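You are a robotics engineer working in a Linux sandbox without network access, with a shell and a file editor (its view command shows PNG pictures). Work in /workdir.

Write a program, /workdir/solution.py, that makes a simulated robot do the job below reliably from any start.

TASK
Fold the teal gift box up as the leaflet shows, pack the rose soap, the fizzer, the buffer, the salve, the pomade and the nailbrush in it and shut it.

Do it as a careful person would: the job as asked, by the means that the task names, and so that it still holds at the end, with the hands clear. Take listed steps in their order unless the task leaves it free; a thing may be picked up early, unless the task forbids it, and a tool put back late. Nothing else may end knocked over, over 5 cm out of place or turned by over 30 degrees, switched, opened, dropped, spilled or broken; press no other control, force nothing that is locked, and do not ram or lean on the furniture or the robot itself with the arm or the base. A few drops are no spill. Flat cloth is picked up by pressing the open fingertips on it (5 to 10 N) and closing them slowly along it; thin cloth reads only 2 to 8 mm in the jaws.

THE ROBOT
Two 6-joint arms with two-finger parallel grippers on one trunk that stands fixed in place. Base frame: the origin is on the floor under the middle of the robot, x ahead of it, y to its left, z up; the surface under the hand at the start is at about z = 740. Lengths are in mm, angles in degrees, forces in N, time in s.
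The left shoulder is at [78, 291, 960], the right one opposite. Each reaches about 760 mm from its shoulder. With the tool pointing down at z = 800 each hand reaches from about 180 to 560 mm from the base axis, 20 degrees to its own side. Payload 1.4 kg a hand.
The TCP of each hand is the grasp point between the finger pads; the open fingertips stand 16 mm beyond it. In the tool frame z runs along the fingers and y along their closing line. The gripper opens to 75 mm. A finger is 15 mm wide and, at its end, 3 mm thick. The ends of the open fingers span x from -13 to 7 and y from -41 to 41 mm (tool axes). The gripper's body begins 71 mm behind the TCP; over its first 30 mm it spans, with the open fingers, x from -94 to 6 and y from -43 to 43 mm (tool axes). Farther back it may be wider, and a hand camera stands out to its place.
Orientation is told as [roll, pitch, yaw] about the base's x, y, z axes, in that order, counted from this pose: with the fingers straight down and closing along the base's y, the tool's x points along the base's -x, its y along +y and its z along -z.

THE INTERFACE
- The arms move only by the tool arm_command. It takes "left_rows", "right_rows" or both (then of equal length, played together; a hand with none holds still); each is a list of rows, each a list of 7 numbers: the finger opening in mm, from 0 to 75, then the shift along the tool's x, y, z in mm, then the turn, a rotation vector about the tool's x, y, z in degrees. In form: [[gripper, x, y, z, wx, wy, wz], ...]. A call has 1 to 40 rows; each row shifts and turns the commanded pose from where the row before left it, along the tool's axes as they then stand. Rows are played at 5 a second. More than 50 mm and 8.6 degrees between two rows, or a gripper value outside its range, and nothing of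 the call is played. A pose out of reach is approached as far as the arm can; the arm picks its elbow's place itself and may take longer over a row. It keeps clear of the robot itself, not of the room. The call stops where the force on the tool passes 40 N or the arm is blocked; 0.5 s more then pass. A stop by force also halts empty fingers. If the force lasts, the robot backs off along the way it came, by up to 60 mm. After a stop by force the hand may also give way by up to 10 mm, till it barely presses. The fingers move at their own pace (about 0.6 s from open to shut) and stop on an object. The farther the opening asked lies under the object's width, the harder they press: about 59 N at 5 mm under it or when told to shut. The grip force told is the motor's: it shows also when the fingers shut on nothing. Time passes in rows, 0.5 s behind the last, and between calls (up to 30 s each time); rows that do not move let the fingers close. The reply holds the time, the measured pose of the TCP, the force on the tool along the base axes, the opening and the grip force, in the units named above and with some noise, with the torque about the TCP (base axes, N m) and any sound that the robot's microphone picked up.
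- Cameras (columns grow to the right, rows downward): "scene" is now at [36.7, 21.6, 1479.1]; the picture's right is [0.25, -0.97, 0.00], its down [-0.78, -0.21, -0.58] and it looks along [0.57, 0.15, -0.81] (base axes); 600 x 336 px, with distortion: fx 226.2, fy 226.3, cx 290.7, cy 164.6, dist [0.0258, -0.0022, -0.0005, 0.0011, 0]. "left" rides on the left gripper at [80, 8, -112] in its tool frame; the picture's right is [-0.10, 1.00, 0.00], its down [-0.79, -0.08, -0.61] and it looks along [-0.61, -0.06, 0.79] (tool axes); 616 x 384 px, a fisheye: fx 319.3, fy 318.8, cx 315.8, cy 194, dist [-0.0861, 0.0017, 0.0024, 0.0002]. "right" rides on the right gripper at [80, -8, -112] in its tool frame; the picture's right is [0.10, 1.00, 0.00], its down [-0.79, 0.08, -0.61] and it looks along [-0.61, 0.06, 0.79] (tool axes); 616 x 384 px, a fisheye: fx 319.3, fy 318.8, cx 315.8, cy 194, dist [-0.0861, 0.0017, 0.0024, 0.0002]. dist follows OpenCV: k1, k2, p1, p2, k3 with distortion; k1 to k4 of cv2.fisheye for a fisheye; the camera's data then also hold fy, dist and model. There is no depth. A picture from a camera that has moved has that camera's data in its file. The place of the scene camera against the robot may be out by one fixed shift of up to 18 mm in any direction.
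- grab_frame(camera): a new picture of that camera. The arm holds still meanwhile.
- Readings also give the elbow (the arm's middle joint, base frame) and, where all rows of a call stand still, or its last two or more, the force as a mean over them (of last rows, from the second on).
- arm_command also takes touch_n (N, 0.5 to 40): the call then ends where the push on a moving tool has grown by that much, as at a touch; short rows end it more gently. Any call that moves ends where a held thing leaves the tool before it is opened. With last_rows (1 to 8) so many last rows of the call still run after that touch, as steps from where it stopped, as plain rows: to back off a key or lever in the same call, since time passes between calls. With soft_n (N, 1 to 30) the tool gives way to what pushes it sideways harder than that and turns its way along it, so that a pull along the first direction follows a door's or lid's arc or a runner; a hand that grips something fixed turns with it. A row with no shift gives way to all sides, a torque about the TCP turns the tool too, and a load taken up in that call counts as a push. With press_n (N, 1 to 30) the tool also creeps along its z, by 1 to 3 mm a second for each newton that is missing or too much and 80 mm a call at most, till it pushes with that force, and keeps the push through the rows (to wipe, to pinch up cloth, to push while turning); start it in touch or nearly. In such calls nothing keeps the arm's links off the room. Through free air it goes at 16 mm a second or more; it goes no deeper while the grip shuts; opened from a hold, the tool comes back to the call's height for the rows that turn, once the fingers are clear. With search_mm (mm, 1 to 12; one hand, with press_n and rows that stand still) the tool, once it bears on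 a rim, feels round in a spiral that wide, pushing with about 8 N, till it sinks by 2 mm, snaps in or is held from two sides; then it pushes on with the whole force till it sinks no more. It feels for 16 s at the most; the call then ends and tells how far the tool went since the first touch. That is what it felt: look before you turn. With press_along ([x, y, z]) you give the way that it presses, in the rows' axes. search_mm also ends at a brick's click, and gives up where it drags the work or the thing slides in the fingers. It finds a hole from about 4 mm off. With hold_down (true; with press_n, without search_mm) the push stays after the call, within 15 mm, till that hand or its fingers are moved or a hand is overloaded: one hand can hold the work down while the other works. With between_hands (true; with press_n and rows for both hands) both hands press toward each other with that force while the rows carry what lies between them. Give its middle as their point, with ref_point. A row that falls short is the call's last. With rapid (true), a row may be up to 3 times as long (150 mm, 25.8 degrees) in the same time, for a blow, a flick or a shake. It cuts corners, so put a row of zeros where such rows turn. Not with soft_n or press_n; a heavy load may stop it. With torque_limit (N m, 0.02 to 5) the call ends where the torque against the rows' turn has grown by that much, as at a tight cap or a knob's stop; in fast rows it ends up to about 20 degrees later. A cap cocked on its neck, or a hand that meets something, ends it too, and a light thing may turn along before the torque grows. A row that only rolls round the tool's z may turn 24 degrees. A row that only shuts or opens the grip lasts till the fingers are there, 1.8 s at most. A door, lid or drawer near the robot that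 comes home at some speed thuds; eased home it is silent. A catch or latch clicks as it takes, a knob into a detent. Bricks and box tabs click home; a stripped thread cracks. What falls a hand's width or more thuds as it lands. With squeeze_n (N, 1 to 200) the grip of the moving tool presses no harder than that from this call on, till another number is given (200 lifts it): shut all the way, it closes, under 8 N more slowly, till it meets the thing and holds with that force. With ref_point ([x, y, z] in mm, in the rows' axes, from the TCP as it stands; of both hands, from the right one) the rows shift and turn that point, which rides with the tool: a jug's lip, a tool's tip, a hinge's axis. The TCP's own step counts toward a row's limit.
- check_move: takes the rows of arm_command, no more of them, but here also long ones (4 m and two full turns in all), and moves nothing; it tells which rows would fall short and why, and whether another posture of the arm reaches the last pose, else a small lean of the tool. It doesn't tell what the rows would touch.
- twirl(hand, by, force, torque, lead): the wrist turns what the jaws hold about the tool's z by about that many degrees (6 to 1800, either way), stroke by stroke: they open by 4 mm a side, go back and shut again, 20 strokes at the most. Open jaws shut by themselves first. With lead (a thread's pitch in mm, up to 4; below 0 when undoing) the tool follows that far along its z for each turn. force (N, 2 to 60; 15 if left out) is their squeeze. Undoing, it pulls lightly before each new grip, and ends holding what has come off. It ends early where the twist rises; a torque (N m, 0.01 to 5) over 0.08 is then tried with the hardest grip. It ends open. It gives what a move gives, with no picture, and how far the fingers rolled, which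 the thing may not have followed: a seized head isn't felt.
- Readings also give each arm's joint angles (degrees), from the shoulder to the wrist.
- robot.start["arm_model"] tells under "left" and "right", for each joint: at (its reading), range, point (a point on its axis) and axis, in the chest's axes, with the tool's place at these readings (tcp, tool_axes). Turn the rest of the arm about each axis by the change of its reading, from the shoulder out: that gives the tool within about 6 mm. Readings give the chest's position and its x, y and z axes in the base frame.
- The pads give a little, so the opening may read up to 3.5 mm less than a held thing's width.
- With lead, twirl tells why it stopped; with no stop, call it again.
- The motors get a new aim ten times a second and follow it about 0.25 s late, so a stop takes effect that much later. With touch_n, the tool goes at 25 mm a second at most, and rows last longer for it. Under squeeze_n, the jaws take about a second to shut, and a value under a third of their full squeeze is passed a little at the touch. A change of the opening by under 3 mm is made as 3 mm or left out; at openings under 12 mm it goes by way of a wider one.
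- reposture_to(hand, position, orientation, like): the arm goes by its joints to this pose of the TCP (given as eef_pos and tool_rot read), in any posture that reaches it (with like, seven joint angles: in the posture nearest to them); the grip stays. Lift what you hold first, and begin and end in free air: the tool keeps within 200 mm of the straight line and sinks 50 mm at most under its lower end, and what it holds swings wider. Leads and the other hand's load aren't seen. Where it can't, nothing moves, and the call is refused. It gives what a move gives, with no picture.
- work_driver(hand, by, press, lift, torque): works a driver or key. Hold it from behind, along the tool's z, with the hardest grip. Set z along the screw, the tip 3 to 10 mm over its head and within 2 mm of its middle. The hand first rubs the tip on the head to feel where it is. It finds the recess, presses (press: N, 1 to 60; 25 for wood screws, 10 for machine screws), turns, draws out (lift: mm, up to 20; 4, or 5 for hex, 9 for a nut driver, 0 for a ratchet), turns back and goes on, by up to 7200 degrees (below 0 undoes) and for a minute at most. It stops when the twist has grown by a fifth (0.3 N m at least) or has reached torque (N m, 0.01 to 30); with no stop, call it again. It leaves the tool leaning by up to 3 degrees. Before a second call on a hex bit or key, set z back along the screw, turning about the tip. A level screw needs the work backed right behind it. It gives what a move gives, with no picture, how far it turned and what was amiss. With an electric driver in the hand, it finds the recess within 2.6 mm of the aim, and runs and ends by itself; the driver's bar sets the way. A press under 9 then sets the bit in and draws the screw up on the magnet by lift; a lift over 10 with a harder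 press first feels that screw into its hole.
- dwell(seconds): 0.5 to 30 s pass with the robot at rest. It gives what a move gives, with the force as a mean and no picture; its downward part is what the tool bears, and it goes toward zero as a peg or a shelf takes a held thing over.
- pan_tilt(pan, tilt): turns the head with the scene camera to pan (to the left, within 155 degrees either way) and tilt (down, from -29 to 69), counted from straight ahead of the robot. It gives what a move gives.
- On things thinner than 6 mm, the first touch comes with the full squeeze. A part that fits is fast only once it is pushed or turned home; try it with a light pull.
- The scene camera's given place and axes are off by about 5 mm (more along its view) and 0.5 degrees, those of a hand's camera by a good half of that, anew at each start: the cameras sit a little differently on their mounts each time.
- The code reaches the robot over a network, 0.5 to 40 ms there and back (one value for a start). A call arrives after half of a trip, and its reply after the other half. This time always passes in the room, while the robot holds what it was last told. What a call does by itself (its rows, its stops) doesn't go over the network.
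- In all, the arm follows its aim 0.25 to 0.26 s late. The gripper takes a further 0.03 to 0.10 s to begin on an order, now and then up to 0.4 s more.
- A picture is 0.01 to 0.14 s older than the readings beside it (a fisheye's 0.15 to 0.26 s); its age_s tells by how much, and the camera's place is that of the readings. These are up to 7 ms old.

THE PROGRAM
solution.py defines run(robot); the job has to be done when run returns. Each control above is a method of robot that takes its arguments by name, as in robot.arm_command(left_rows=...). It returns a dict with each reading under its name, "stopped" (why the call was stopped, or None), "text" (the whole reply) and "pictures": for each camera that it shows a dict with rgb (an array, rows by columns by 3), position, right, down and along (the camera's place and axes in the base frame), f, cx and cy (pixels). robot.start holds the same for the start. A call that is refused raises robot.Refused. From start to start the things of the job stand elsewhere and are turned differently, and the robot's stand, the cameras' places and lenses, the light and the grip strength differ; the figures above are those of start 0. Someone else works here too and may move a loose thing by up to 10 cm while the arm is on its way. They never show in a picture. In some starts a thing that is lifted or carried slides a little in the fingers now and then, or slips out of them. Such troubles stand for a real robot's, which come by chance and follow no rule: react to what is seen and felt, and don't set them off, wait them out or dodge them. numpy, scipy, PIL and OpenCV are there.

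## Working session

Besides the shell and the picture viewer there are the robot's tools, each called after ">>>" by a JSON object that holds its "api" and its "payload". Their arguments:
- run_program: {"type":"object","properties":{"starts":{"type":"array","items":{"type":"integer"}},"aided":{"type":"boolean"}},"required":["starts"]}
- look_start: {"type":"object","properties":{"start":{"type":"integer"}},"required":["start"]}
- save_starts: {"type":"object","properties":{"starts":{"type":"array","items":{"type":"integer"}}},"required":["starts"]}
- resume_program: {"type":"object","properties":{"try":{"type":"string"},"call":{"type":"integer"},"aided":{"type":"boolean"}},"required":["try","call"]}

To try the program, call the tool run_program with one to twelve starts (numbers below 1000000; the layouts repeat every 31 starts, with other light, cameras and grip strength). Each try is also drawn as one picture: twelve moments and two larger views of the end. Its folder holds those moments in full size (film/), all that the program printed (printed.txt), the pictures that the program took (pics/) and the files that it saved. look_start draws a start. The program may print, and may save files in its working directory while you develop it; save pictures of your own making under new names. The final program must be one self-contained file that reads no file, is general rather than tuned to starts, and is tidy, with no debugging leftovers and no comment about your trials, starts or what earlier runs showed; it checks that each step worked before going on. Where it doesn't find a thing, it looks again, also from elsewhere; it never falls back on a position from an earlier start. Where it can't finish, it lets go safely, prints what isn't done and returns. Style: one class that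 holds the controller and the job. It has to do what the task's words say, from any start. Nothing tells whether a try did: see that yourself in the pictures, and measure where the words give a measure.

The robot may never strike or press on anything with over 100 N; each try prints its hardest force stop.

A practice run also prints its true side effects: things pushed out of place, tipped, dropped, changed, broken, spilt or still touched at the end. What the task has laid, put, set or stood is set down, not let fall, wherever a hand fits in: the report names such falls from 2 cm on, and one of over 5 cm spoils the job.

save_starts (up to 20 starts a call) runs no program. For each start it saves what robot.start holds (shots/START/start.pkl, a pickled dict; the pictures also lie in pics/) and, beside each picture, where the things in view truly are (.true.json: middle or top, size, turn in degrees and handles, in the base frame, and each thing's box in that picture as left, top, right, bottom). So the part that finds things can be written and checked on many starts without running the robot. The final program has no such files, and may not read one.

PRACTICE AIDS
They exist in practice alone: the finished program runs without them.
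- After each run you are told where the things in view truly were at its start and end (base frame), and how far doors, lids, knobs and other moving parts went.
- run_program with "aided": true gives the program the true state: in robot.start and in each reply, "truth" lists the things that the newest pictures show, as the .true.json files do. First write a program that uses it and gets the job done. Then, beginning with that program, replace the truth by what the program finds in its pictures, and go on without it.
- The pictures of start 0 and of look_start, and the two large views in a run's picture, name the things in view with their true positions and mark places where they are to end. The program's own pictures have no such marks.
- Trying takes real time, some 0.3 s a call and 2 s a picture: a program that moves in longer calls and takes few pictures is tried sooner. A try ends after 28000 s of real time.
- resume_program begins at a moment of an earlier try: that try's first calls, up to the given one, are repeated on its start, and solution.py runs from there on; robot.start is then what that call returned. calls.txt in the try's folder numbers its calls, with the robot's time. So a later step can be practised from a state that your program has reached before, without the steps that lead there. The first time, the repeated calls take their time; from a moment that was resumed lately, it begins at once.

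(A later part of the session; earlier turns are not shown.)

```bash
cd /workdir && cat src/f_items.py src/g_job.py src/z_dev.py
```

```text
    # ------------------------------------------------------------------- items

    def others(self, item):
        return [other for other in self.items if other is not item]

    def find_items(self):
        """With both arms out of the way, find the table and the items that are not packed yet."""
        self.park(*SIDE)
        missing = [item for item in self.items if not item.packed]
        for pan, tilt in ((0, 54), (28, 54), (-28, 54), (0, 42), (0, 68)):
            self.reading = self.robot.pan_tilt(pan=pan, tilt=tilt)
            view = self.snap("scene")
            table = survey(view)
            self.table = self.table or table
            matches = [
                (np.linalg.norm((look - item.look) / LOOK_SPREAD), spot, item)
                for (spot, look), item in product(zip(table.spots, table.looks), missing)
            ]
            for unlikeness, spot, item in sorted(matches, key=lambda match: match[0]):
                placed = [other for other in self.items if other not in missing]
                free = all(item_distance(other, spot) > 8 for other in placed)
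                if item in missing and free and unlikeness < 6:
                    score, spot, yaw = fit_item(view, item, spot, placed)
                    if score > 0.25:
                        item.spot, item.yaw = spot, yaw
                        missing.remove(item)
            if not missing:
                return
        raise RuntimeError(f"the {missing[0].name} cannot be found")

    def inspect(self, hand, item):
        """Measure an item's place from a hand's camera."""
        self.feel_command(hand)
        score, spot, yaw = fit_item(self.snap(hand), item, item.spot, self.others(item))
        if score < 0.3:
            raise RuntimeError(f"the {item.name} is not where it was")
        item.spot, item.yaw = spot, yaw

    def clearance(self, hand, q, opening, item):
        """How far a hand is from the box, the other items, the leaflet, the deck and the table."""
        spheres = arm_spheres(hand, q, self.arms[hand].cal, opening)[:-12]
        centres, (x, y, z, radius) = spheres[:, :3], spheres.T
        ahead, beside = self.table.stand.T[..., None]
        stand = np.hypot(np.maximum(ahead + 0.3 * (z - TABLE) - x, 0), beside - y)
        gaps = [item_distance(other, centres) for other in self.others(item)]
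        gaps = [np.maximum(gap, z - TABLE - 22) for gap in gaps]
        gaps.append(card_distance(panel_frames(self.box, self.angles), centres))
        gaps.append(stand.min(0, initial=1e3) - 10)
        gaps.append(np.maximum(x - DECK_X, z - DECK_Z - 10))
        gaps.append(np.where(radius > 15, z - TABLE - 12, np.inf))
        return (np.min(gaps, 0) - radius).min()

    def posture(self, hand, item, p, R, opening):
        """A pose of the finger pads, the place above it, and how much room the arm has there."""
        above = p + 62 * EZ - 20 * R[:, 2] * [1, 1, 0]
        deep, low, high = (self.solve(hand, at, R, PAD) for at in (p - 4 * EZ, p + 6 * EZ, above))
        room = min(joint_margin(deep), joint_margin(low) - 4, joint_margin(high) - 4, 20)
        if room > 0:
            room = min(room, 2 * self.clearance(hand, low, opening, item) + 4)
        return SimpleNamespace(p=p, R=R, above=above, q=high, opening=opening, room=room)

    def grasp(self, hand, item, spot, yaw, pitch, opening):
        """The best hold on an item at a spot, with the tool pitched about its closing line."""
        postures = []
        for heading in range(0, 360, 30) if yaw is None else (yaw, yaw + 180):
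            side = turn(heading * EZ) @ EX
            R = tool_axes(-EZ * cos(pitch) - side * sin(pitch), side)
            posture = self.posture(hand, item, np.array([*spot, TABLE + 11]), R, opening)
            posture.heading = heading
            posture.merit = posture.room + 2 * side[:2] @ unit(SHOULDER[hand][:2] - spot)
            postures.append(posture)
        return max(postures, key=lambda posture: (posture.room > 0, posture.merit))

    def plan_carry(self, hand, item, spot, yaw):
        """How a hand best takes an item to a spot, at any yaw if none is given; None if it can't."""
        plans = []
        for across, pitch in product((0,) if item.round else (0, 90), range(-34, 39, 6)):
            span = item.length if across else item.width
            heading = None if item.round else item.yaw + across
            take = self.grasp(hand, item, item.spot, heading, pitch, min(span + 24, 75))
            if take.room > 0:
                heading = None if yaw is None else yaw + across
                give = self.grasp(hand, item, spot, heading, pitch, span + 8)
                merit = min(take.merit, give.merit) - 0.15 * abs(pitch - 8) - 0.3 * span
                if give.room > 0:
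                    plans.append((merit, SimpleNamespace(take=take, give=give, across=across, span=span)))
        return max(plans, key=lambda entry: entry[0], default=(0, None))[1]

    def go_above(self, hand, posture, opening=None):
        self.park(OTHER[hand])
        self.add_swing(hand, posture.q, 45.0, opening)
        self.play()

    def touch_down(self, hand, p, R):
        """Lower the finger pads to a point, where the fingers or their load should come to rest."""
        self.move(hand, p + 24 * EZ, R, PAD, step=10.0)
        self.settle(hand, 2.0)
        self.add_line(hand, p + 6 * EZ, step=5.0)
        self.move(hand, p - 4 * EZ, push=-2 * EZ, step=2.5)
        height = self.pose(hand, PAD)[0][2] - p[2]
        self.move(hand, p + (height + 1) * EZ, push=0 * EZ)
        return height

    def take(self, hand, item, plan):
        self.grip(hand, plan.take.opening)
        if self.touch_down(hand, plan.take.p, plan.take.R) > 10:
            raise RuntimeError(f"the fingers do not get round the {item.name}")
        self.move(hand, self.pose(hand, PAD, self.arms[hand].goal)[0] + 3 * EZ)
        self.load = hand, plan.take
        self.grip(hand, 0.0, GENTLE)
        self.wait()
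        self.check_hold(hand, item)
        self.move(hand, plan.take.above, step=8.0)
        self.check_hold(hand, item)

    def check_hold(self, hand, item):
        if self.opening(hand) < item.height - 5:
            raise RuntimeError(f"the {item.name} is not held")

    def put_back(self):
        """Set an item that is still in the fingers down where it was taken."""
        (hand, posture), self.load = self.load, None
        if self.opening(hand) > 8:
            self.go_above(hand, posture)
            self.touch_down(hand, posture.p, posture.R)
            self.grip(hand, self.opening(hand) + 12)

    def give(self, hand, item, plan, p, R):
        self.check_hold(hand, item)
        self.touch_down(hand, p, R)
        self.grip(hand, self.opening(hand) + 9)
        self.load = None
        self.move(hand, p + plan.give.above - plan.give.p, step=8.0)
        item.spot, item.yaw = p[:2], plan.give.heading - plan.across
        self.grip(hand, 75.0)
        self.inspect(hand, item)

    def fetch(self, hand, item, spot, yaw=None):
        """Pick an item up so that it can be put down at a spot.  Gives the plan, if any."""
        plan = self.plan_carry(hand, item, spot, yaw)
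        for tolerance in (10, 10, 25, np.inf):
            if plan is None:
                return None
            self.go_above(hand, plan.take, 75.0)
            self.inspect(hand, item)
            before, plan = plan.take, self.plan_carry(hand, item, spot, yaw)
            if plan:
                moved = before.p - plan.take.p + (before.R - plan.take.R) @ [20, 0, -20]
                if np.linalg.norm(moved) < tolerance:
                    self.go_above(hand, plan.take)
                    self.take(hand, item, plan)
                    return plan
        return None

    def rake(self, hand, item):
        """Draw an item that is too far to grasp nearer, with a fingertip pressed on it."""
        out = unit([*(item.spot - SHOULDER[hand][:2]), 0.0])

        def plan():
            postures = []
            for pitch, way, beyond in product(range(30, 70, 4), (1, -1), (-4, 2, 8)):
                R = tool_axes(out * sin(pitch) - EZ * cos(pitch), way * np.cross(EZ, out))
                p = [*item.spot, TABLE + 22] + beyond * out - R @ (TIP - PAD)
                posture = self.posture(hand, item, p, R, 0.0)
                postures.append(((posture.room > 0, posture.room + 2 * beyond), posture))
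            best = max(postures, key=lambda entry: entry[0])[1]
            if best.room <= 0:
                raise RuntimeError(f"the {item.name} is out of reach")
            return best

        self.go_above(hand, plan(), 0.0)
        self.inspect(hand, item)
        posture = plan()
        p = posture.p + self.touch_down(hand, posture.p, posture.R) * EZ
        self.add_line(hand, push=-4 * EZ)
        self.move(hand, p - 70 * out, push=-4 * EZ - 2 * out, step=5.0)
        self.lift(hand, 85)
        item.spot = item.spot - 55 * out[:2]

    def hands_for(self, item):
        return sorted(SIDE, key=lambda hand: np.linalg.norm(item.spot - SHOULDER[hand][:2]))

    def swept(self, points):
        """How far points are outside the area that the blank passes over between its stations."""
        poses = [self.box] + [self.station(name) for name in ("far wall", "near wall", "ears")]
        area = cv2.convexHull(np.float32([place(T, EDGES.points)[:, :2] for T in poses]).reshape(-1, 2))
        return -np.array([cv2.pointPolygonTest(area, tuple(point), True) for point in points])

    def set_aside(self, item):
        """Move an item to a free spot beside the blank's way that is within easy reach."""
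        hand = self.hands_for(item)[0]
        spots = self.table.room
        reach = np.linalg.norm(spots - SHOULDER[hand][:2], axis=1)
        spots = spots[(reach < 475) & (spots[:, 0] > 325)]
        spots = spots[self.swept(spots) > item.length / 2 + 28]
        free = np.min([item_distance(other, spots) for other in self.others(item)], 0)
        merit = np.minimum(free - item.length / 2, 32) - 0.05 * abs(spots[:, 1]) + 0.01 * spots[:, 0]
        for spot in spots[np.argsort(-merit)[:15:5]]:
            plan = self.fetch(hand, item, spot)
            if plan:
                self.go_above(hand, plan.give)
                return self.give(hand, item, plan, plan.give.p, plan.give.R)
        self.rake(hand, item)

    def in_the_way(self, item):
        reach = np.linalg.norm(item.spot - SHOULDER[self.hands_for(item)[0]][:2])
        return self.swept([item.spot])[0] < item.length / 2 + 16 or reach > 488 or item.spot[0] < 312

    def clear_table(self):
        """Set aside the items that lie where the blank must slide, or too far or near to pack."""
        for _ in range(14):
            self.find_items()
            waiting = [item for item in self.items if self.in_the_way(item)]
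            if not waiting:
                return
            self.set_aside(min(waiting, key=lambda item: item.spot[0]))
        raise RuntimeError("the table cannot be cleared")

    def on_floor(self, box, item, spot, yaw):
        """Whether an item at a spot lies within the box's walls."""
        corners = spot + item_outline(item, yaw) - box[:2, 3]
        return (abs(corners @ box[:2, :2]) < [96, 80]).all()

    def free_slots(self, item, yaw):
        """Places in the box where there is room for an item, those nearest its own slot first."""
        own = self.station("packing")[:3, :3] @ [*item.slot, CARD + 11]
        corners = item_outline(item, yaw)
        cover = np.vstack([corners, corners / 2, (corners + np.roll(corners, 1, 0)) / 2])
        shifts = product(range(-120, 121, 8), range(-80, 81, 8), [0])
        for slot in own + sorted(shifts, key=np.linalg.norm):
            spot = place(self.box, slot)[:2]
            free = all(item_distance(other, spot + cover).min() > 2 for other in self.others(item))
            if free and (abs(slot[:2] + corners @ self.box[:2, :2]) < [84, 66]).all():
                yield slot

    def pack_item(self, item):
        yaw = 90 + np.degrees(np.arctan2(self.box[1, 0], self.box[0, 0]))
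        slots, plan = list(self.free_slots(item, yaw))[:30:2], None
        for slot, hand in product(slots, self.hands_for(item)):
            plan = self.fetch(hand, item, place(self.box, slot)[:2], yaw)
            if plan:
                before = self.box[:3, :3]
                self.go_above(hand, plan.give)
                self.check_hold(hand, item)
                self.look(hand)
                p, R = place(self.arms[hand].box, slot), self.box[:3, :3] @ before.T @ plan.give.R
                self.give(hand, item, plan, p, R)
                break
        item.packed = self.on_floor(self.box, item, item.spot, item.yaw)
        if not item.packed:
            if not plan:
                self.set_aside(item)
            raise RuntimeError(f"the {item.name} is not in the box")

    def pack(self):
        self.slide_tray("packing")
        self.find_items()
        for item in sorted(self.items, key=lambda item: (self.hands_for(item), -item.slot[0])):
            if not item.packed:
                self.pack_item(item)
        self.park(*SIDE)

    # --------------------------------------------------------------------- job

    def release(self, hand):
        """Stop pressing, open wide about the lower fingertip and draw back along the fingers."""
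        self.move(hand, push=0 * EZ)
        p, R = self.pose(hand)
        gap, lower = self.opening(hand), np.clip(-5 * R[2, 1], -1, 1) * EY / 2
        if gap > 1.5 and p[2] < TABLE + 65:
            p = p + R @ lower * gap
            wide = 32.0 if self.locked and hand == self.front_hand else 70.0
            for gap in np.linspace(gap, max(gap, wide), 6)[1:]:
                self.add_line(hand, p, R, TIP + lower * gap, gap)
            self.play()
        p = self.pose(hand, q=self.arms[hand].goal)[0]
        self.move(hand, p - max(TABLE + 65 - p[2], 30) * R[:, 2], R, TIP, step=8.0)

    def let_go(self):
        """Stop pressing and gripping, and take both hands out of the way."""
        for hand in SIDE:
            self.abandon(hand)
        if self.load:
            with suppress(RuntimeError):
                self.put_back()
        for hand in sorted(SIDE, key=lambda hand: -self.pose(hand)[0][2]):
            with suppress(RuntimeError):
                self.release(hand)
        with suppress(RuntimeError):
            self.park(*SIDE)

    def attempt(self, name, step):
        """Do a step; after a mishap let go, find the box again and start the step anew."""
        self.worked = set()
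        for tried in range(7):
            try:
                if tried and self.table:
                    self.find_box(changed=list(self.worked))
                step()
                return True
            except (RuntimeError, ValueError, cv2.error) as mishap:
                print(f"Could not {name}: {mishap}")
                self.let_go()
        return False

    def steps(self):
        return [
            ("calibrate the arms", self.calibrate),
            ("make room for the blank", self.clear_table),
            ("fold the far wall", partial(self.fold_side_wall, "far wall")),
            ("fold the near wall", partial(self.fold_side_wall, "near wall")),
            ("fold the ears", self.fold_ears),
            ("crease the inner wall", self.crease_inner_wall),
            ("lock the front wall", self.fold_front),
            ("fold the wings and the flap", self.fold_lid_edges),
            ("raise the back wall", self.raise_back_wall),
            ("pack the box", self.pack),
            ("shut the lid", self.shut),
        ]

    def run(self):
        steps = self.steps()
        while steps and self.attempt(*steps[0]):
            steps.pop(0)
        if steps:
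            print("Not done:", ", ".join(name for name, _ in steps))
        else:
            print("The box is folded, packed and shut.")


def run(robot):
    BoxPacker(robot).run()


import pickle, os, sys, time, traceback
np.set_printoptions(precision=1, suppress=True, linewidth=200)
TRUE = {'left side':'near wall','right side':'far wall','wall top':'rim','lid flap':'flap','left lid wing':'near wing','right lid wing':'far wing'}
QUIET=False
class Spy:
    def __init__(s, r, n): s.r=r; s.start=r.start; s.Refused=r.Refused; s.n=n; s.log=[]; s.seen={}; s.new={}; s.things={}
    def __getattr__(s, k):
        def f(**a):
            o=getattr(s.r,k)(**a); s.n+=1; s.log.append((s.n,k,a,{**o,'pictures':{c:{**p,'rgb':cv2.imencode('.jpg',np.uint8(p['rgb']),[1,97,cv2.IMWRITE_JPEG_SAMPLING_FACTOR,cv2.IMWRITE_JPEG_SAMPLING_FACTOR_444])[1]} for c,p in o['pictures'].items()} if k=='grab_frame' else {}}))
            ex=[l for l in o['text'].split('\n') if not l.startswith(('time','left_','right_','chest','head','left joints','right joints'))]
            if k=='arm_command' and 'left the tool' in o['text']: print('L',end='')
            elif k in('arm_command','dwell') and [l for l in ex if not l.startswith('stops so far')]: print('  !!',s.n,' | '.join(ex)[:260])
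            for t in o.get('truth',[]):
                n=t['name'][14:]; n=TRUE.get(n,n).replace('left','near').replace('right','far')
                if 'now' in t and abs(s.seen.get(n,0)-t['now'])>1.4: s.seen[n]=t['now']; s.new[n]='%.0f'%t['now']
                if 'teal' not in t['name'] and 'centre' in t: s.things[t['name']]=t
                if t['name']=='teal gift box':
                    b=np.array([*t['centre'][:2],t['yaw'],t['tilt']])
                    if abs(b-s.seen.get('box',0)).max()>1.5: s.seen['box']=b; s.new['box']='%g,%g,y%g,t%g'%tuple(b)
            return o
        return f
    def news(s):
        o=' '.join(f'{k}={v}' for k,v in s.new.items()); s.new={}; return o
class Dev(BoxPacker):
    def play(s, **o):
        hs=[h for h,a in s.arms.items() if a.queue]
        try: super().play(**o)
        finally:
            f=sys._getframe(1)
            while f.f_code.co_name in('move','reach','hover','lift','settle'): f=f.f_back
            for h in hs:
                a=s.arms[h]
                if not QUIET and a.box is not None and f.f_code.co_name not in('park','feel_command','calibrate_arm','slide_blank'):
                    B=a.box[:3,:3].T; r=lambda v:' '.join('%.0f'%x for x in v)
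                    if 'roll' in f.f_locals and f.f_code.co_name in('bend_over','pry'):
                        e=B@(s.pose(h,a.point)[0]-s.pose(h,a.point,a.goal)[0]); print('[%.0f g%.0f f%.0f e%s %s]'%(f.f_locals['roll'],s.opening(h),s.reading[h+'_finger_force'],r(e),' '.join(v for k,v in s.robot.new.items() if k!='box')),end=''); s.robot.new={k:v for k,v in s.robot.new.items() if k=='box'}; continue
                    if f.f_code.co_name in('pinch','pry','bend_over','fold'): continue
                    print(' .',s.robot.n,f.f_code.co_name+('%.0f'%f.f_locals['now'] if 'now' in f.f_locals else ''),h[0],'at',r(s.in_box(h)),'e',r(B@(s.pose(h,a.point)[0]-s.pose(h,a.point,a.goal)[0])),'F',r(B@s.force(h)),'g%.0f/%.0f f%.0f'%(s.opening(h),a.opening,s.reading[h+'_finger_force']),s.robot.news())
    def scan_creases(s,*a):
        s.fit=BoxPacker.scan_creases(*a); return s.fit
    def let_go(s):
        s.mishap(sys.exc_info()[1]); super().let_go()
    def look(s,h,*c):
        s.fit=None; keep(s,str(s.robot.n))
        try: return super().look(h,*c)
        finally:
            f=s.fit
            if f and not QUIET: print(' look',s.robot.n,h[0],'q%.2f'%f.quality,*['%s~%.0f'%(n,f.angles[n])+'(%.0f)'%s.robot.seen.get(n,0) for n in c],s.robot.news())
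            elif f and QUIET==1.5 and (c or f.quality<.8): print('',*['%.0f(%.0f)'%(f.angles[n],s.robot.seen.get(n,0)) for n in c],end='' if f.quality>.8 else '@%dq%.2f'%(s.robot.n,f.quality))
    def find_box(s,*a,**k):
        keep(s,str(s.robot.n))
        try: super().find_box(*a,**k); s.off=s.box[:2,3]-s.robot.seen.get('box',s.box[:2,3])[:2]
        finally: print(' F%.0f,%.0f/%.0f'%(*s.box[:2,3],np.degrees(np.arctan2(s.box[1,0],s.box[0,0])))+('' if s.fit.quality>.85 else '@%dq%.2f'%(s.robot.n,s.fit.quality)),end='')
    def miss(s,i):
        t=s.robot.things.get(i.name)
        if not t: return '%s@%.0f,%.0f/%.0f'%(i.name[:3],*i.spot,i.yaw)
        m=90 if i.length==i.width else 180
        return '%s%+.0f%+.0f'%(i.name[:3],*(i.spot-t['centre'][:2]-s.off))+('' if i.round else '/%.0f'%((i.yaw-t['yaw']+m/2)%m-m/2))+(' TILT%d'%t['tilt'] if t['tilt']>5 else '')
    off=0
    def mishap(s,e): print('\n MISHAP',s.robot.n,str(e)[:90],[(f.name,f.lineno) for f in traceback.extract_tb(e.__traceback__)[1:] if f.name not in('play','reach','move')][-4:]); MISHAPS.append((s.robot.n,[f.name for f in traceback.extract_tb(e.__traceback__) if f.name not in('play','reach','move','look','grip')][-1]+': '+re.sub(r'stopped in row.*limit','force',str(e))[:24]))
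    def find_items(s):
        super().find_items()
        if not QUIET or not hasattr(s,'told'): s.told=1; print(' items',s.robot.n,'edge%.0f'%s.table.edge,*[s.miss(i) for i in s.items if not i.packed])
    def inspect(s,h,i):
        keep(s,str(s.robot.n))
        try: super().inspect(h,i)
        finally:
            if QUIET is not True: print(' [%d %s %.2f'%(s.robot.n,h[0],LAST[0]),s.miss(i),end=']')
    def touch_down(s,h,*a):
        z=super().touch_down(h,*a)
        if QUIET is not True: print(' z%+.0f'%z,end='')
        return z
    def take(s,h,i,p):
        try: super().take(h,i,p)
        finally:
            if QUIET is not True: print(' p%.0f g%.0f/%d f%.0f'%(np.degrees(np.arcsin(-p.take.R[2,0])),s.opening(h),p.span,s.reading[h+'_finger_force']),end='')
    def give(s,*a):
        try: super().give(*a)
        finally:
            if QUIET is not True: print()
    def rake(s,h,i): print(' RAKE',i.name,i.spot); super().rake(h,i)
    def calibrate_arm(s,h):
        ok=super().calibrate_arm(h); s.misfit=LSQ[0]; print(' cal',ok,(len(s.misfit)-21)//6,'%.1f'%np.mean(s.misfit**2),s.arms[h].cal[[3,6]],end=''); return ok
marks={}; MISHAPS=[]
LAST=[0]; fit_item0=fit_item
def fit_item(*a):
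    r=fit_item0(*a); LAST[0]=r[0]; return r
LSQ=[np.zeros(21)]; lsq0=least_squares
def least_squares(*a,**k):
    r=lsq0(*a,**k); LSQ[0]=r.fun; return r
NAMES='calibrate clear_table far_wall near_wall ears inner front lid_edges back_wall pack shut'.split()
def keep(d,name): marks[name]=pickle.dumps({**{k:v for k,v in d.__dict__.items() if k not in('robot','fit','misfit')},'n':d.robot.n})
def restore(d,st):
    for h,a in st.pop('arms',{}).items(): d.arms[h].__dict__.update(a.__dict__)
    d.__dict__.update(st)
def run(robot):
    import contextlib
    if 'mock' in vars(type(robot)) or SHOW: return run0(robot)
    with open('trace.txt','w') as f, contextlib.redirect_stdout(f): run0(robot)
    print(*END,'; '.join('%d %s'%m for m in MISHAPS[:8]))
END=[]; SHOW=False; STATES=[]
def run0(robot):
    global STATE,STEPS
    if STATES: STATE,STEPS=min(STATES,key=lambda e:abs(pickle.loads(e[0])['reading']['time']-robot.start['time'])+abs(np.subtract(pickle.loads(e[0])['reading']['left_eef_pos'],robot.start['left_eef_pos'])).sum())
    st=pickle.loads(STATE) if STATE else {'n':0}
    spy=Spy(robot,st.pop('n')); d=Dev(spy); restore(d,st)
    try:
        S=dict(zip(NAMES,[f for _,f in d.steps()])); names=STEPS or list(S)
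        if names[-1].endswith('+'): names=names[:-1]+list(S)[list(S).index(names[-1][:-1]):]
        for name in names:
            print('\n==',name,spy.n,end='')
            keep(d,name)
            r=(d.attempt(name,S[name]) if RETRY else S[name]()) if name in S else getattr(d,name)() if hasattr(d,name) else globals()[name](d)
            assert r is not False,'gave up'
        keep(d,'end'); print('== end',spy.n); END.append('DONE')
    except Exception as e:
        END.append('FAILED in %s %d %r'%(name,spy.n,e)); print('\nFAILED',spy.n,repr(e),[(f.name,f.lineno) for f in traceback.extract_tb(e.__traceback__)[1:]])
    print('mishaps',MISHAPS)
    print('last',{k:(round(v) if k!='box' else v) for k,v in spy.seen.items()})
    if 'mock' not in vars(type(robot)): pickle.dump(marks,open('marks.pkl','wb')); pickle.dump((robot.start,spy.log),open('log.pkl','wb'))
```

```bash
cd /workdir; ls runs/088_start9; cat runs/088_start9/trace.txt | cut -c1-260 | head -60; echo ------; grep -n "MISHAP\|==" runs/088_start5/trace.txt | cut -c1-260
```

```text
calls.txt
film
film.png
log.pkl
marks.pkl
pics
printed.txt
solution.py
trace.txt

== calibrate 0 F516,-155/-10 cal True 12 0.8 [-3.1 -0.4] F516,-155/-10 cal True 12 0.9 [-1.3  3.2] F517,-155/-10
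== clear_table 90 items 93 edge340 ros-1+0/-2 fiz-0+1/12 sal+1-0 pom+3+1 buf+2-0/2 nai-0-0/-1
 [96 l 0.79 nai+1+1/-1] z+1 p8 g28/28 f7 z+6 [117 l 0.77 nai+4-1/0]
 items 121 edge340 ros-1+0/-2 fiz-0+1/12 sal+1-1 pom+2+1 buf+2-0/2 nai+1-3/0
 [124 l 0.69 buf+1-4/-2] z+3 p14 g24/24 f12 z+9 [145 l 0.69 buf+2+0/4]
 items 149 edge340 ros-1+0/-2 fiz+1-0/12 sal+2-1 pom+2+1 buf+3+1/-4 nai+1-2/0
 [152 r 0.73 fiz+1+1/-2] z+2 p20 g36/36 f14 z+7 [172 r 0.71 fiz+0+0/1]
 items 176 edge340 ros-1+0/-2 fiz+0-0/5 sal+1-1 pom+3+1 buf+3+1/-4 nai+1-3/0
 RAKE pomade [781.1 145.3]
 [179 l 0.77 pom+6-5]Could not clear_table: the left hand cannot reach

 MISHAP 180 the left hand cannot reach [('rake', 1835), ('touch_down', 2065), ('touch_down', 1757), ('add_line', 724)]
 F516,-155/-10 items 191 edge340 ros-1+0/-2 fiz+0-0/5 sal+2-1 pom+2-0 buf+3+1/-4 nai+1-2/0
 RAKE pomade [780.1 144.3]
 [194 l 0.76 pom+6-5]Could not clear_table: the left hand cannot reach

 MISHAP 195 the left hand cannot reach [('rake', 1835), ('touch_down', 2065), ('touch_down', 1757), ('add_line', 724)]
 F516,-155/-10 items 206 edge340 ros-1+0/-2 fiz+0-0/5 sal+1-1 pom+2+0 buf+3+1/-4 nai+0-2/0
 RAKE pomade [780.1 145.3]
 [209 l 0.77 pom+6-6]Could not clear_table: the left hand cannot reach

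 MISHAP 210 the left hand cannot reach [('rake', 1835), ('touch_down', 2065), ('touch_down', 1757), ('add_line', 724)]
 F516,-155/-10 items 221 edge340 ros-1+0/-2 fiz+0-0/5 sal+2-1 pom+2+1 buf+3+1/0 nai+1-2/0
 RAKE pomade [780.1 145.3]
 [224 l 0.77 pom+6-5]Could not clear_table: the left hand cannot reach

 MISHAP 225 the left hand cannot reach [('rake', 1835), ('touch_down', 2065), ('touch_down', 1757), ('add_line', 724)]
 F517,-155/-10 items 236 edge340 ros-1+0/-2 fiz+0-0/5 sal+1+0 pom+3+0 buf+3+0/-4 nai+0-2/0
 RAKE pomade [781.1 145.3]
 [239 l 0.76 pom+6-6]Could not clear_table: the left hand cannot reach

 MISHAP 240 the left hand cannot reach [('rake', 1835), ('touch_down', 2065), ('touch_down', 1757), ('add_line', 724)]
 F516,-155/-10 items 251 edge340 ros-1+0/-2 fiz+0-0/5 sal+3-1 pom+1+1 buf+3+0/-4 nai+2-2/0
 RAKE pomade [779.1 145.3]
 [254 l 0.76 pom+6-5]Could not clear_table: the left hand cannot reach

 MISHAP 255 the left hand cannot reach [('rake', 1835), ('touch_down', 2065), ('touch_down', 1757), ('add_line', 724)]
 F516,-155/-10 items 266 edge340 ros-1+0/-2 fiz+0-0/5 sal+3-1 pom+3+1 buf+3+1/-4 nai-0-2/0
 RAKE pomade [781.1 145.3]
 [269 l 0.77 pom+6-5]Could not clear_table: the left hand cannot reach

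 MISHAP 270 the left hand cannot reach [('rake', 1835), ('touch_down', 2065), ('touch_down', 1757), ('add_line', 724)]

FAILED 275 AssertionError('gave up') []
mishaps [(180, 'add_line: the left hand cannot rea'), (195, 'add_line: the left hand cannot rea'), (210, 'add_line: the left hand cannot rea'), (225, 'add_line: the left hand cannot rea'), (240, 'add_line: the left hand cannot rea'), (255, 'add_line: the left 
last {'box': array([ 508., -153.,  -10.,    0.])}
------
2:== calibrate 0 F428,-57/-179 cal True 12 1.3 [-1.  -7.8] F428,-57/1 cal True 12 1.3 [ -2.2 -15.3] F428,-57/1
3:== clear_table 90 items 102 edge220 ros-3+0/-4 fiz-1+1/1 sal-2-3 pom+6-1 buf-1-1/-5 nai-5-3/3
13:== far_wall 213 F428,-57/1 look 220 l q0.99 box=433,-56,y-179,t0
22:== near_wall 314 F383,33/-0 look 324 l q0.86 
31:== ears 403 F416,41/0@408q0.77 look 412 l q0.86 
67:== inner 486 F360,7/-1@489q0.83 look 493 l q0.83 
75:== front 554 . 555 hold r at 20 31 79 e 0 1 1 F 0 -1 -1 g0/0 f7 
126: MISHAP 644 the inner wall does not go down [('fold_front', 1440), ('roll_in', 1387)]
191:== lid_edges 735 . 736 take_tray l at -0 -78 85 e -0 1 -0 F -0 -0 -1 g32/32 f0 
227: MISHAP 924 the box is not where it was [('fold_lid_edges', 1489), ('fold', 1262), ('look', 2040), ('look', 1003)]
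235: MISHAP 935 the box is not where it was [('fold_lid_edges', 1489), ('fold', 1262), ('look', 2040), ('look', 1003)]
243: MISHAP 946 the box is not where it was [('fold_lid_edges', 1489), ('fold', 1262), ('look', 2040), ('look', 1003)]
251: MISHAP 957 the box is not where it was [('fold_lid_edges', 1489), ('fold', 1262), ('look', 2040), ('look', 1003)]
259: MISHAP 968 the box is not where it was [('fold_lid_edges', 1489), ('fold', 1262), ('look', 2040), ('look', 1003)]
267: MISHAP 979 the box is not where it was [('fold_lid_edges', 1489), ('fold', 1262), ('look', 2040), ('look', 1003)]
275: MISHAP 990 the box is not where it was [('fold_lid_edges', 1489), ('fold', 1262), ('look', 2040), ('look', 1003)]
```

```bash
cd /workdir && for s in 13 16 18 25 27 29; do echo "--- $s"; grep -n "MISHAP\|!!\|^last" runs/088_start$s/trace.txt | cut -c1-330; done
```

```text
--- 13
21:[-1 g58 f2 e-6 0 4 70][3 g50 f1 e-1 -0 4 84][8 g50 f0 e-1 -0 3 89][14 g50 f0 e-3 -2 2 94][21 g50 f0 e-2 -3 2 100][28 g46 f0 e-2 -4 2 108][35 g43 f0 e-3 -5 -1 116][42 g39 f0 e-2 -5 -0 123][46 g25 f0 e-1 -4 -3 137 -4 -4]L  !! 292 stops so far: 1, the hardest at 40 N | stopped in row 6 (right hand): the force on the tool passed 
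24: MISHAP 292 stopped in row 6 (right hand): the force on the tool passed its limit at 40 N (the reading [('fold_side_wall', 1278), ('fold', 1265), ('pinch', 1212), ('bend_over', 1246)]
41:  !! 408 stops so far: 2, the hardest at 40 N | stopped (right hand): the force on the tool passed its limit at 40 N (the readings are from after the stop); the commanded pose is now the measured one
48: MISHAP 457 the near wall is out of reach [('fold_side_wall', 1278), ('fold', 1258), ('plan_pinch', 1195)]
157:  !! 734 heard: click, click | stops so far: 2, the hardest at 40 N
446: MISHAP 1247 forced [('shut', 1648), ('_tuck', 2127), ('tuck_flap', 1614), ('f', 2124)]
521:last {'box': array([388., -88.,   0.,   0.]), 'far wall': 89, 'far front ear': 90, 'far back ear': 90, 'near wall': 90, 'near front ear': 90, 'near back ear': 90, 'inner wall': 91, 'rim': 89, 'front wall': 90, 'near wing': 91, 'far wing': 90, 'flap': 86, 'lid': 95, 'back wall': 88}
--- 16
19:  !! 264 stops so far: 1, the hardest at 40 N | stopped in row 1 (right hand): the force on the tool passed its limit at 40 N (the readings are from after the stop); the commanded pose is now the measured one
22: MISHAP 264 stopped in row 1 (right hand): the force on the tool passed its limit at 40 N (the reading [('fold_side_wall', 1278), ('fold', 1265), ('pinch', 1212), ('pry', 1229)]
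163:  !! 728 heard: click, click | stops so far: 1, the hardest at 40 N
445:last {'box': array([382., -76.,   1.,   0.]), 'far wall': 89, 'far front ear': 90, 'far back ear': 90, 'near wall': 89, 'near front ear': 90, 'near back ear': 90, 'lid': 93, 'back wall': 88, 'inner wall': 91, 'rim': 90, 'front wall': 90, 'near wing': 91, 'far wing': 92, 'flap': 86}
--- 18
11: MISHAP 169 the salve is not where it was [('give', 2073), ('give', 1797), ('inspect', 2061), ('inspect', 1697)]
139:  !! 725 heard: click, click
172:[-1 g45 f2 e-3 2 -2 ][3 g42 f0 e-6 2 -1 76][8 g42 f0 e-7 3 -1 81][14 g39 f0 e-4 3 -2 90][21 g39 f0 e-5 3 -1 96][28 g36 f0 e-4 3 -2 105][35 g35 f0 e-5 3 -1 110][42 g31 f0 e-3 3 -2 118][46 g17 f0 e-1 3 -4 142][46 g8 f54 e-4 3 -1 162]  !! 822 stops so far: 1, the hardest at 40 N | stopped in row 1 (left hand): the force on the 
175: MISHAP 822 stopped in row 1 (left hand): the force on the tool passed its limit at 40 N (the readings [('fold_lid_edges', 1489), ('fold', 1265), ('pinch', 1212), ('bend_over', 1246)]
200:[2 g42 f11 e-1 3 -0 7][15 g40 f10 e-1 5 -0 20][30 g37 f15 e-1 6 0 34][45 g37 f14 e-1 7 2 49][58 g37 f10 e-1 6 3 62]  !! 940 the left forearm leant on something, up to 5 N | stops so far: 1, the hardest at 40 N
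451:last {'box': array([382., -72.,  -1.,   0.]), 'far wall': 89, 'far front ear': 91, 'far back ear': 89, 'near wall': 89, 'near front ear': 90, 'near back ear': 89, 'front wall': 90, 'inner wall': 91, 'rim': 89, 'near wing': 93, 'far wing': 93, 'flap': 87, 'lid': 93, 'back wall': 88}
--- 25
129:  !! 633 heard: click, click
412:last {'box': array([386., -91.,   0.,   0.]), 'far wall': 89, 'far front ear': 90, 'far back ear': 89, 'near wall': 89, 'near front ear': 90, 'near back ear': 89, 'inner wall': 91, 'rim': 89, 'front wall': 90, 'near wing': 92, 'far wing': 90, 'flap': 85, 'lid': 95, 'back wall': 87}
--- 27
36:  !! 411 stops so far: 1, the hardest at 40 N | stopped (right hand): the force on the tool passed its limit at 40 N (the readings are from after the stop); the commanded pose is now the measured one
138:  !! 687 heard: click, click | stops so far: 1, the hardest at 40 N
435:last {'box': array([390., -74.,   0.,   0.]), 'far wall': 89, 'far front ear': 91, 'far back ear': 89, 'near wall': 89, 'near front ear': 90, 'near back ear': 89, 'lid': 93, 'back wall': 87, 'inner wall': 92, 'rim': 89, 'front wall': 90, 'near wing': 90, 'far wing': 90, 'flap': 87}
--- 29
12: MISHAP 179 the buffer is not where it was [('set_aside', 1860), ('fetch', 1806), ('inspect', 2061), ('inspect', 1697)]
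36:[2 g42 f16 e0 -1 -2 30][15 g41 f13 e1 -1 -2 45][30 g38 f12 e2 -2 -3 65]L[45 g26 f0 e7 -1 -5 101]  !! 430 stops so far: 1, the hardest at 40 N | stopped in row 3 (right hand): the force on the tool passed its limit at 40 N (the readings are from after the stop); the commanded pose is now the measured one
39: MISHAP 430 stopped in row 3 (right hand): the force on the tool passed its limit at 40 N (the reading [('fold_side_wall', 1278), ('fold', 1265), ('pinch', 1212), ('pry', 1233)]
46:[-1 g60 f3 e2 -3 -1 65][3 g49 f0 e-1 -3 -1 81][8 g49 f0 e-3 -3 -1 86][14 g49 f0 e-3 -4 -1 91][21 g49 f0 e-3 -4 -1 97][28 g45 f0 e-2 -4 -2 105][35 g42 f0 e-2 -4 -1 114][42 g38 f0 e-2 -4 -1 121][46 g22 f3 e-2 -4 -4 137 -4 -4]L[46 g20 f0 e-6 -3 -1 136 -4 -4][46 g20 f0 e-6 -3 -1 ]  !! 466 stops so far: 2, the hardest at 55 N | st
49: MISHAP 466 stopped in row 2 (right hand): the force on the tool passed its limit at 55 N (the reading [('fold_side_wall', 1278), ('fold', 1265), ('pinch', 1218)]
60:[-1 g58 f1 e0 -5 -1 ][3 g55 f0 e-2 -4 -1 81][8 g54 f0 e-2 -5 -1 86][14 g54 f0 e-3 -5 -1 91][21 g54 f0 e-3 -5 -1 96][28 g50 f0 e-1 -6 -2 105][35 g47 f0 e-3 -6 -1 113][42 g43 f0 e-2 -6 -0 120][46 g28 f0 e2 -6 -4 138 -6 -6]  !! 532 stops so far: 3, the hardest at 55 N | stopped in row 2 (right hand): the force on the tool passed
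63: MISHAP 532 stopped in row 2 (right hand): the force on the tool passed its limit at 40 N (the reading [('fold_side_wall', 1278), ('fold', 1265), ('pinch', 1212), ('bend_over', 1246)]
74:[-1 g58 f0 e2 -1 -1 ][3 g55 f1 e1 -0 -1 83][8 g54 f0 e1 -1 -1 88][14 g54 f0 e0 -1 -1 93][21 g51 f0 e1 -1 -2 102][28 g51 f0 e0 -2 -1 107][35 g47 f0 e2 -2 -2 114][42 g43 f0 e1 -2 -0 121][46 g28 f0 e4 -2 -4 138 -10 -10]  !! 600 stops so far: 4, the hardest at 55 N | stopped in row 2 (right hand): the force on the tool passed its
77: MISHAP 600 stopped in row 2 (right hand): the force on the tool passed its limit at 40 N (the reading [('fold_side_wall', 1278), ('fold', 1265), ('pinch', 1212), ('bend_over', 1246)]
186:  !! 891 heard: click, click | stops so far: 4, the hardest at 55 N
438: MISHAP 1339 the box is not where it was [('shut', 1647), ('bring_lid_over', 1583), ('look', 2040), ('look', 1003)]
481: MISHAP 1384 forced [('shut', 1648), ('_tuck', 2127), ('tuck_flap', 1614), ('f', 2124)]
544:last {'box': array([377., -80.,  -1.,   0.]), 'far wall': 88, 'far front ear': 90, 'far back ear': 89, 'near wall': 89, 'near front ear': 90, 'near back ear': 90, 'inner wall': 91, 'rim': 89, 'front wall': 90, 'near wing': 94, 'far wing': 93, 'flap': 87, 'lid': 93, 'back wall': 87}
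```

```bash
cd /workdir && sed -n 191,236p runs/088_start5/trace.txt | cut -c1-300; cat vl.py; cat replay.py
```

```text
== lid_edges 735 . 736 take_tray l at -0 -78 85 e -0 1 -0 F -0 -0 -1 g32/32 f0 
 look 738 l q0.66 
 . 739 take_tray l at 1 -79 32 e 1 -1 -1 F -0 0 -4 g32/32 f0 
 . 740 grip l at 0 -79 32 e 0 -1 -1 F -0 0 -4 g9/0 f24 box=392,20,y-180,t1
 . 741 take_tray l at 2 -77 32 e 2 1 -1 F 0 -1 -1 g9/0 f24 box=401,103,y-180,t1 rim=87 inner wall=94
 look 743 l q0.84 
 . 744 leave_tray l at 3 -85 30 e 1 1 -1 F 0 -1 1 g9/0 f24 
 . 745 grip l at 4 -86 30 e 2 0 -1 F 0 -1 1 g30/30 f0 rim=85
 . 746 leave_tray l at 3 -88 78 e 1 -1 -1 F 1 -1 3 g30/30 f0 
 look 750 r q1.00 near wing~-2(0) 
[2 g38 f11 e-6 5 -2 7][15 g25 f0 e-1 4 -4 0] look 759 r q1.00 near wing~-2(0) box=402,105,y-180,t1
[2 g41 f10 e-9 5 -1 8][15 g28 f0 e-4 5 -3 0] look 768 r q1.00 near wing~-2(0) box=400,106,y-180,t1
[2 g39 f17 e-8 4 0 7][15 g38 f14 e-9 4 -0 19][30 g23 f0 e-4 4 -3 7] look 778 r q1.00 near wing~5(0) box=395,105,y179,t1
 look 781 r q0.84 near wing~6(0) 
[2 g39 f15 e-6 5 -1 14][15 g38 f13 e-7 4 -1 27][30 g37 f13 e-7 4 0 42][45 g36 f13 e-7 3 1 57][46 g36 f13 e-7 3 2 ] look 793 r q0.84 near wing~27(0) box=393,105,y179,t1 far wing=27
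[2 g17 f2 e1 5 -1 68][15 g17 f0 e0 4 -1 81][30 g16 f0 e0 4 0 96][45 g16 f0 e0 4 1 110][50 g16 f0 e1 4 1 114] look 805 r q0.84 near wing~59(0) box=390,108,y179,t1 far wing=59
[-1 g50 f1 e4 5 -1 63][3 g42 f0 e-1 5 -1 80][8 g41 f0 e-2 5 -1 86][14 g38 f0 e-1 5 -1 95][21 g38 f0 e-3 5 -1 101][28 g38 f0 e-2 5 -0 106][35 g34 f0 e-1 5 -0 114][42 g18 f0 e1 5 -3 142][42 g9 f10 e-5 4 1 160][42 g9 f9 e-8 4 4 ] look 820 r q0.83 near wing~86(0) far wing=85
[-2 g42 f0 e-2 5 -1 ][3 g39 f0 e-1 5 -1 ][8 g39 f0 e-2 5 -1 87][14 g38 f0 e-3 5 -1 92][21 g38 f0 e-3 4 -1 98][28 g34 f0 e-2 5 -1 108][35 g34 f0 e-4 5 0 112][42 g23 f0 e1 4 -3 131][42 g9 f10 e-4 4 -1 159][42 g9 f8 e-8 4 4 ] look 835 r q0.84 near wing~89(0) far wing=89
 . 838 take_tray l at -0 -77 83 e -0 1 -2 F -1 0 -2 g33/32 f0 near front ear=-16
 look 840 l q0.71 
 . 841 take_tray l at 0 -78 32 e 0 0 -1 F -1 0 -3 g33/32 f0 
 . 842 grip l at 0 -78 31 e 0 -0 -2 F -1 0 -3 g9/0 f30 box=390,105,y179,t1 inner wall=95
 . 843 take_tray l at -0 -78 30 e -0 -0 -3 F -0 -0 -1 g9/0 f31 box=404,106,y179,t1 near front ear=-14
 look 845 l q0.88 
 . 846 leave_tray l at -2 -80 24 e 0 -1 -1 F -0 -0 -0 g9/0 f31 near front ear=-18
 . 847 grip l at -1 -81 24 e 1 -1 -1 F -0 -0 -0 g30/30 f0 rim=83
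 . 848 leave_tray l at -1 -82 80 e 1 -1 -1 F 0 -0 3 g30/30 f0 
 look 852 r q1.00 far wing~-2(89) 
[2 g42 f13 e4 1 0 7][15 g41 f9 e3 1 -1 20][30 g25 f0 e-2 3 -5 8] look 865 r q1.00 far wing~7(89) box=405,106,y179,t1
[2 g40 f10 e4 1 0 15][15 g38 f8 e4 1 0 28][30 g37 f14 e4 2 -1 43][45 g37 f11 e4 2 0 57][58 g36 f8 e4 2 0 70] look 877 r q1.00 far wing~33(89) box=407,106,y179,t1 near wing=33
[2 g16 f4 e-5 -0 1 73][15 g16 f1 e-7 1 -1 86][30 g16 f0 e-6 1 -1 100][45 g15 f0 e-7 2 -4 114][58 g15 f0 e-7 3 -3 126] look 889 r q1.00 far wing~65(89) box=409,107,y179,t1 near wing=65
[-1 g46 f3 e-8 2 1 71][3 g41 f1 e-3 -0 1 84][8 g41 f0 e-2 -0 1 89][14 g38 f0 e-5 0 -0 98][21 g38 f0 e-5 1 -1 104][28 g34 f0 e-6 2 -2 113][35 g34 f0 e-4 2 -0 117][42 g30 f0 e-7 3 -5 125][46 g16 f0 e-6 3 -5 151][46 g7 f30 e-3 3 -4 165][46 g7 f30 e-1 3 -1 ] look 905 r q0.99 far wing~88(89) near wing=88
[-2 g40 f1 e-4 -0 1 ][3 g40 f0 e-4 -1 1 ][8 g39 f0 e-4 -1 1 92][14 g39 f0 e-5 -0 0 98][21 g36 f0 e-7 1 -1 108][28 g36 f0 e-5 1 -1 112][35 g32 f0 e-6 1 -1 121][42 g30 f0 e-6 2 -4 127][46 g17 f0 e-8 2 -7 150][46 g7 f18 e-5 2 -4 166][46 g7 f17 e-2 2 -2 ] look 921 r q1.00 far wing~93(89) box=411,107,y17
 look 924 r q0.57 flap~2(0) 
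Could not lid_edges: the box is not where it was

 MISHAP 924 the box is not where it was [('fold_lid_edges', 1489), ('fold', 1262), ('look', 2040), ('look', 1003)]
 . 925 release l at -152 -400 238 e 0 0 -1 F -0 -0 0 g30/30 f0 
 . 926 release l at -154 -398 266 e 2 -1 -2 F -0 0 1 g30/30 f0 
 . 927 release r at -1 312 67 e -0 0 -0 F 0 -0 0 g75/75 f0 
 . 928 release r at -1 275 98 e -0 0 -0 F 1 0 3 g75/75 f0 
 F406,106/-1 look 935 r q0.57 flap~4(0) 
Could not lid_edges: the box is not where it was

 MISHAP 935 the box is not where it was [('fold_lid_edges', 1489), ('fold', 1262), ('look', 2040), ('look', 1003)]
 . 936 release l at -149 -399 239 e 0 0 -0 F -0 0 0 g30/30 f0 
"""vl.py run call[,call..] [scale]: redo looks offline and draw them"""
from replay import *
run_=sys.argv[1]; ims=[]
M=pickle.load(open(rundir(run_)+'/marks.pkl','rb'))
for c in sys.argv[2].split(','):
    c,*ch=c.split(':'); c=int(c); ch=[x.replace('_',' ') for x in ch]
    r=Replay(run_); d=BoxPacker(r); st=pickle.loads(M.get(str(c-2)) or M[str(c-4)]); st.pop('n'); restore(d,st)
    d.feel_command=lambda h:0; v=view_at(d,r,c); r.seek(c-1)
    try: d.look(v.camera,*ch)
    except RuntimeError as e: print(e)
    print(c,'q%.2f'%d.fit.quality,{k:round(a) for k,a in d.fit.angles.items() if abs(a)>2})
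    ims.append(draw(v,d.fit.box,d.fit.angles,sc=float(sys.argv[3]) if len(sys.argv)>3 else 1.2))
tile(ims,min(2,len(ims)))
"""offline helpers on the real source: load(run) -> (start, log); Replay robot gives logged replies in order"""
import glob,pickle,sys
exec(''.join(open(f).read() for f in sorted(glob.glob('/workdir/src/[a-z]*.py'))))
STATE=None;STEPS=None;RETRY=False
def rundir(n): return sorted(glob.glob(f"/workdir/runs/{n}*"))[0]
def load(n):
    start,log=pickle.load(open(rundir(n)+'/log.pkl','rb'))
    for l in log:
        for p in l[3].get('pictures',{}).values():
            if p['rgb'].ndim<3: p['rgb']=cv2.imdecode(p['rgb'],1)
    return start,log
def mark(n,m): return pickle.loads(pickle.load(open(rundir(n)+'/marks.pkl','rb'))[m])
class Replay:
    mock=True
    class Refused(Exception): pass
    def __init__(s,n,at=0):
        s.start,s.log=load(n); s.i=0; s.seek(at)
    def seek(s,at): s.i=next((i for i,l in enumerate(s.log) if l[0]>at),0)
    def __getattr__(s,k):
        def f(**a):
            j=next(i for i in range(s.i,len(s.log)) if s.log[i][1]=='grab_frame')
            if k=='grab_frame': s.i=j+1; return s.log[j][3]
            return s.log[j-1][3]
        return f
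def view_at(d,r,call):
    r.seek(call-1); cam=r.log[r.i][2]['camera']; d.robot=r; return d.snap(cam)
def draw(view,box,angles,reach=3,sc=1.5):
    im=cv2.resize(np.uint8(view.rgb[...,::-1]),None,fx=sc,fy=sc,interpolation=cv2.INTER_CUBIC)
    P,A,O,F=outline(view,panel_frames(box,angles))
    if len(P):
        px,found=find_edges(view,P,A,F,reach)
        for a,b,f,fr in zip(project(view,P),px,found,F):
            cv2.circle(im,tuple(np.int32(np.round((a+.5)*sc-.5))),1,((0,255,0) if fr else (255,255,0)) if f and np.linalg.norm(a-b)<1.5 else ((0,0,255) if fr else (255,0,255)),-1)
    return im[::-1,::-1].copy() if view.camera!='scene' else im
def tile(ims,cols,out='/workdir/v/a.png'):
    H=max(i.shape[0] for i in ims);W=max(i.shape[1] for i in ims); o=np.zeros((-(-len(ims)//cols)*H,cols*W,3),np.uint8)
    for k,i in enumerate(ims): o[k//cols*H:k//cols*H+i.shape[0],k%cols*W:k%cols*W+i.shape[1]]=i
    cv2.imwrite(out,o)
def state(spec):
    n,m=spec.split(':'); r=Replay(n); d=BoxPacker(r); st=mark(n,m); st.pop('n'); restore(d,st); return d
def gap_between(a,b): return (np.linalg.norm(a[:,None,:3]-b[:,:3],axis=2)-a[:,3:]-b[:,3]).min()
_sc=BoxPacker.scan_creases
def _scan(s,*a):
    s.fit=_sc(*a); return s.fit
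BoxPacker.scan_creases=_scan
```

```bash
cd /workdir && python3 vl.py 088_start5 924:flap,738,840,921:far_wing 1.4
```

```text
the box is not where it was
924 q0.57 {'front wall': 90, 'rim': 90, 'inner wall': 90, 'near wall': 89, 'near front ear': 90, 'near back ear': 78, 'near wing': 87, 'far wall': 89, 'far front ear': 90, 'far back ear': 72, 'far wing': 98}
738 q0.62 {'front wall': 89, 'rim': 89, 'inner wall': 90, 'near wall': 89, 'near front ear': 90, 'near back ear': 77, 'far wall': 89, 'far front ear': 90, 'far back ear': 73}
840 q0.71 {'front wall': 89, 'rim': 89, 'inner wall': 90, 'near wall': 89, 'near front ear': 90, 'near back ear': 78, 'near wing': 89, 'far wall': 89, 'far front ear': 90, 'far back ear': 71}
921 q1.00 {'front wall': 90, 'rim': 90, 'inner wall': 90, 'near wall': 90, 'near front ear': 90, 'near back ear': 78, 'near wing': 89, 'far wall': 90, 'far front ear': 90, 'far back ear': 71, 'far wing': 93}
```

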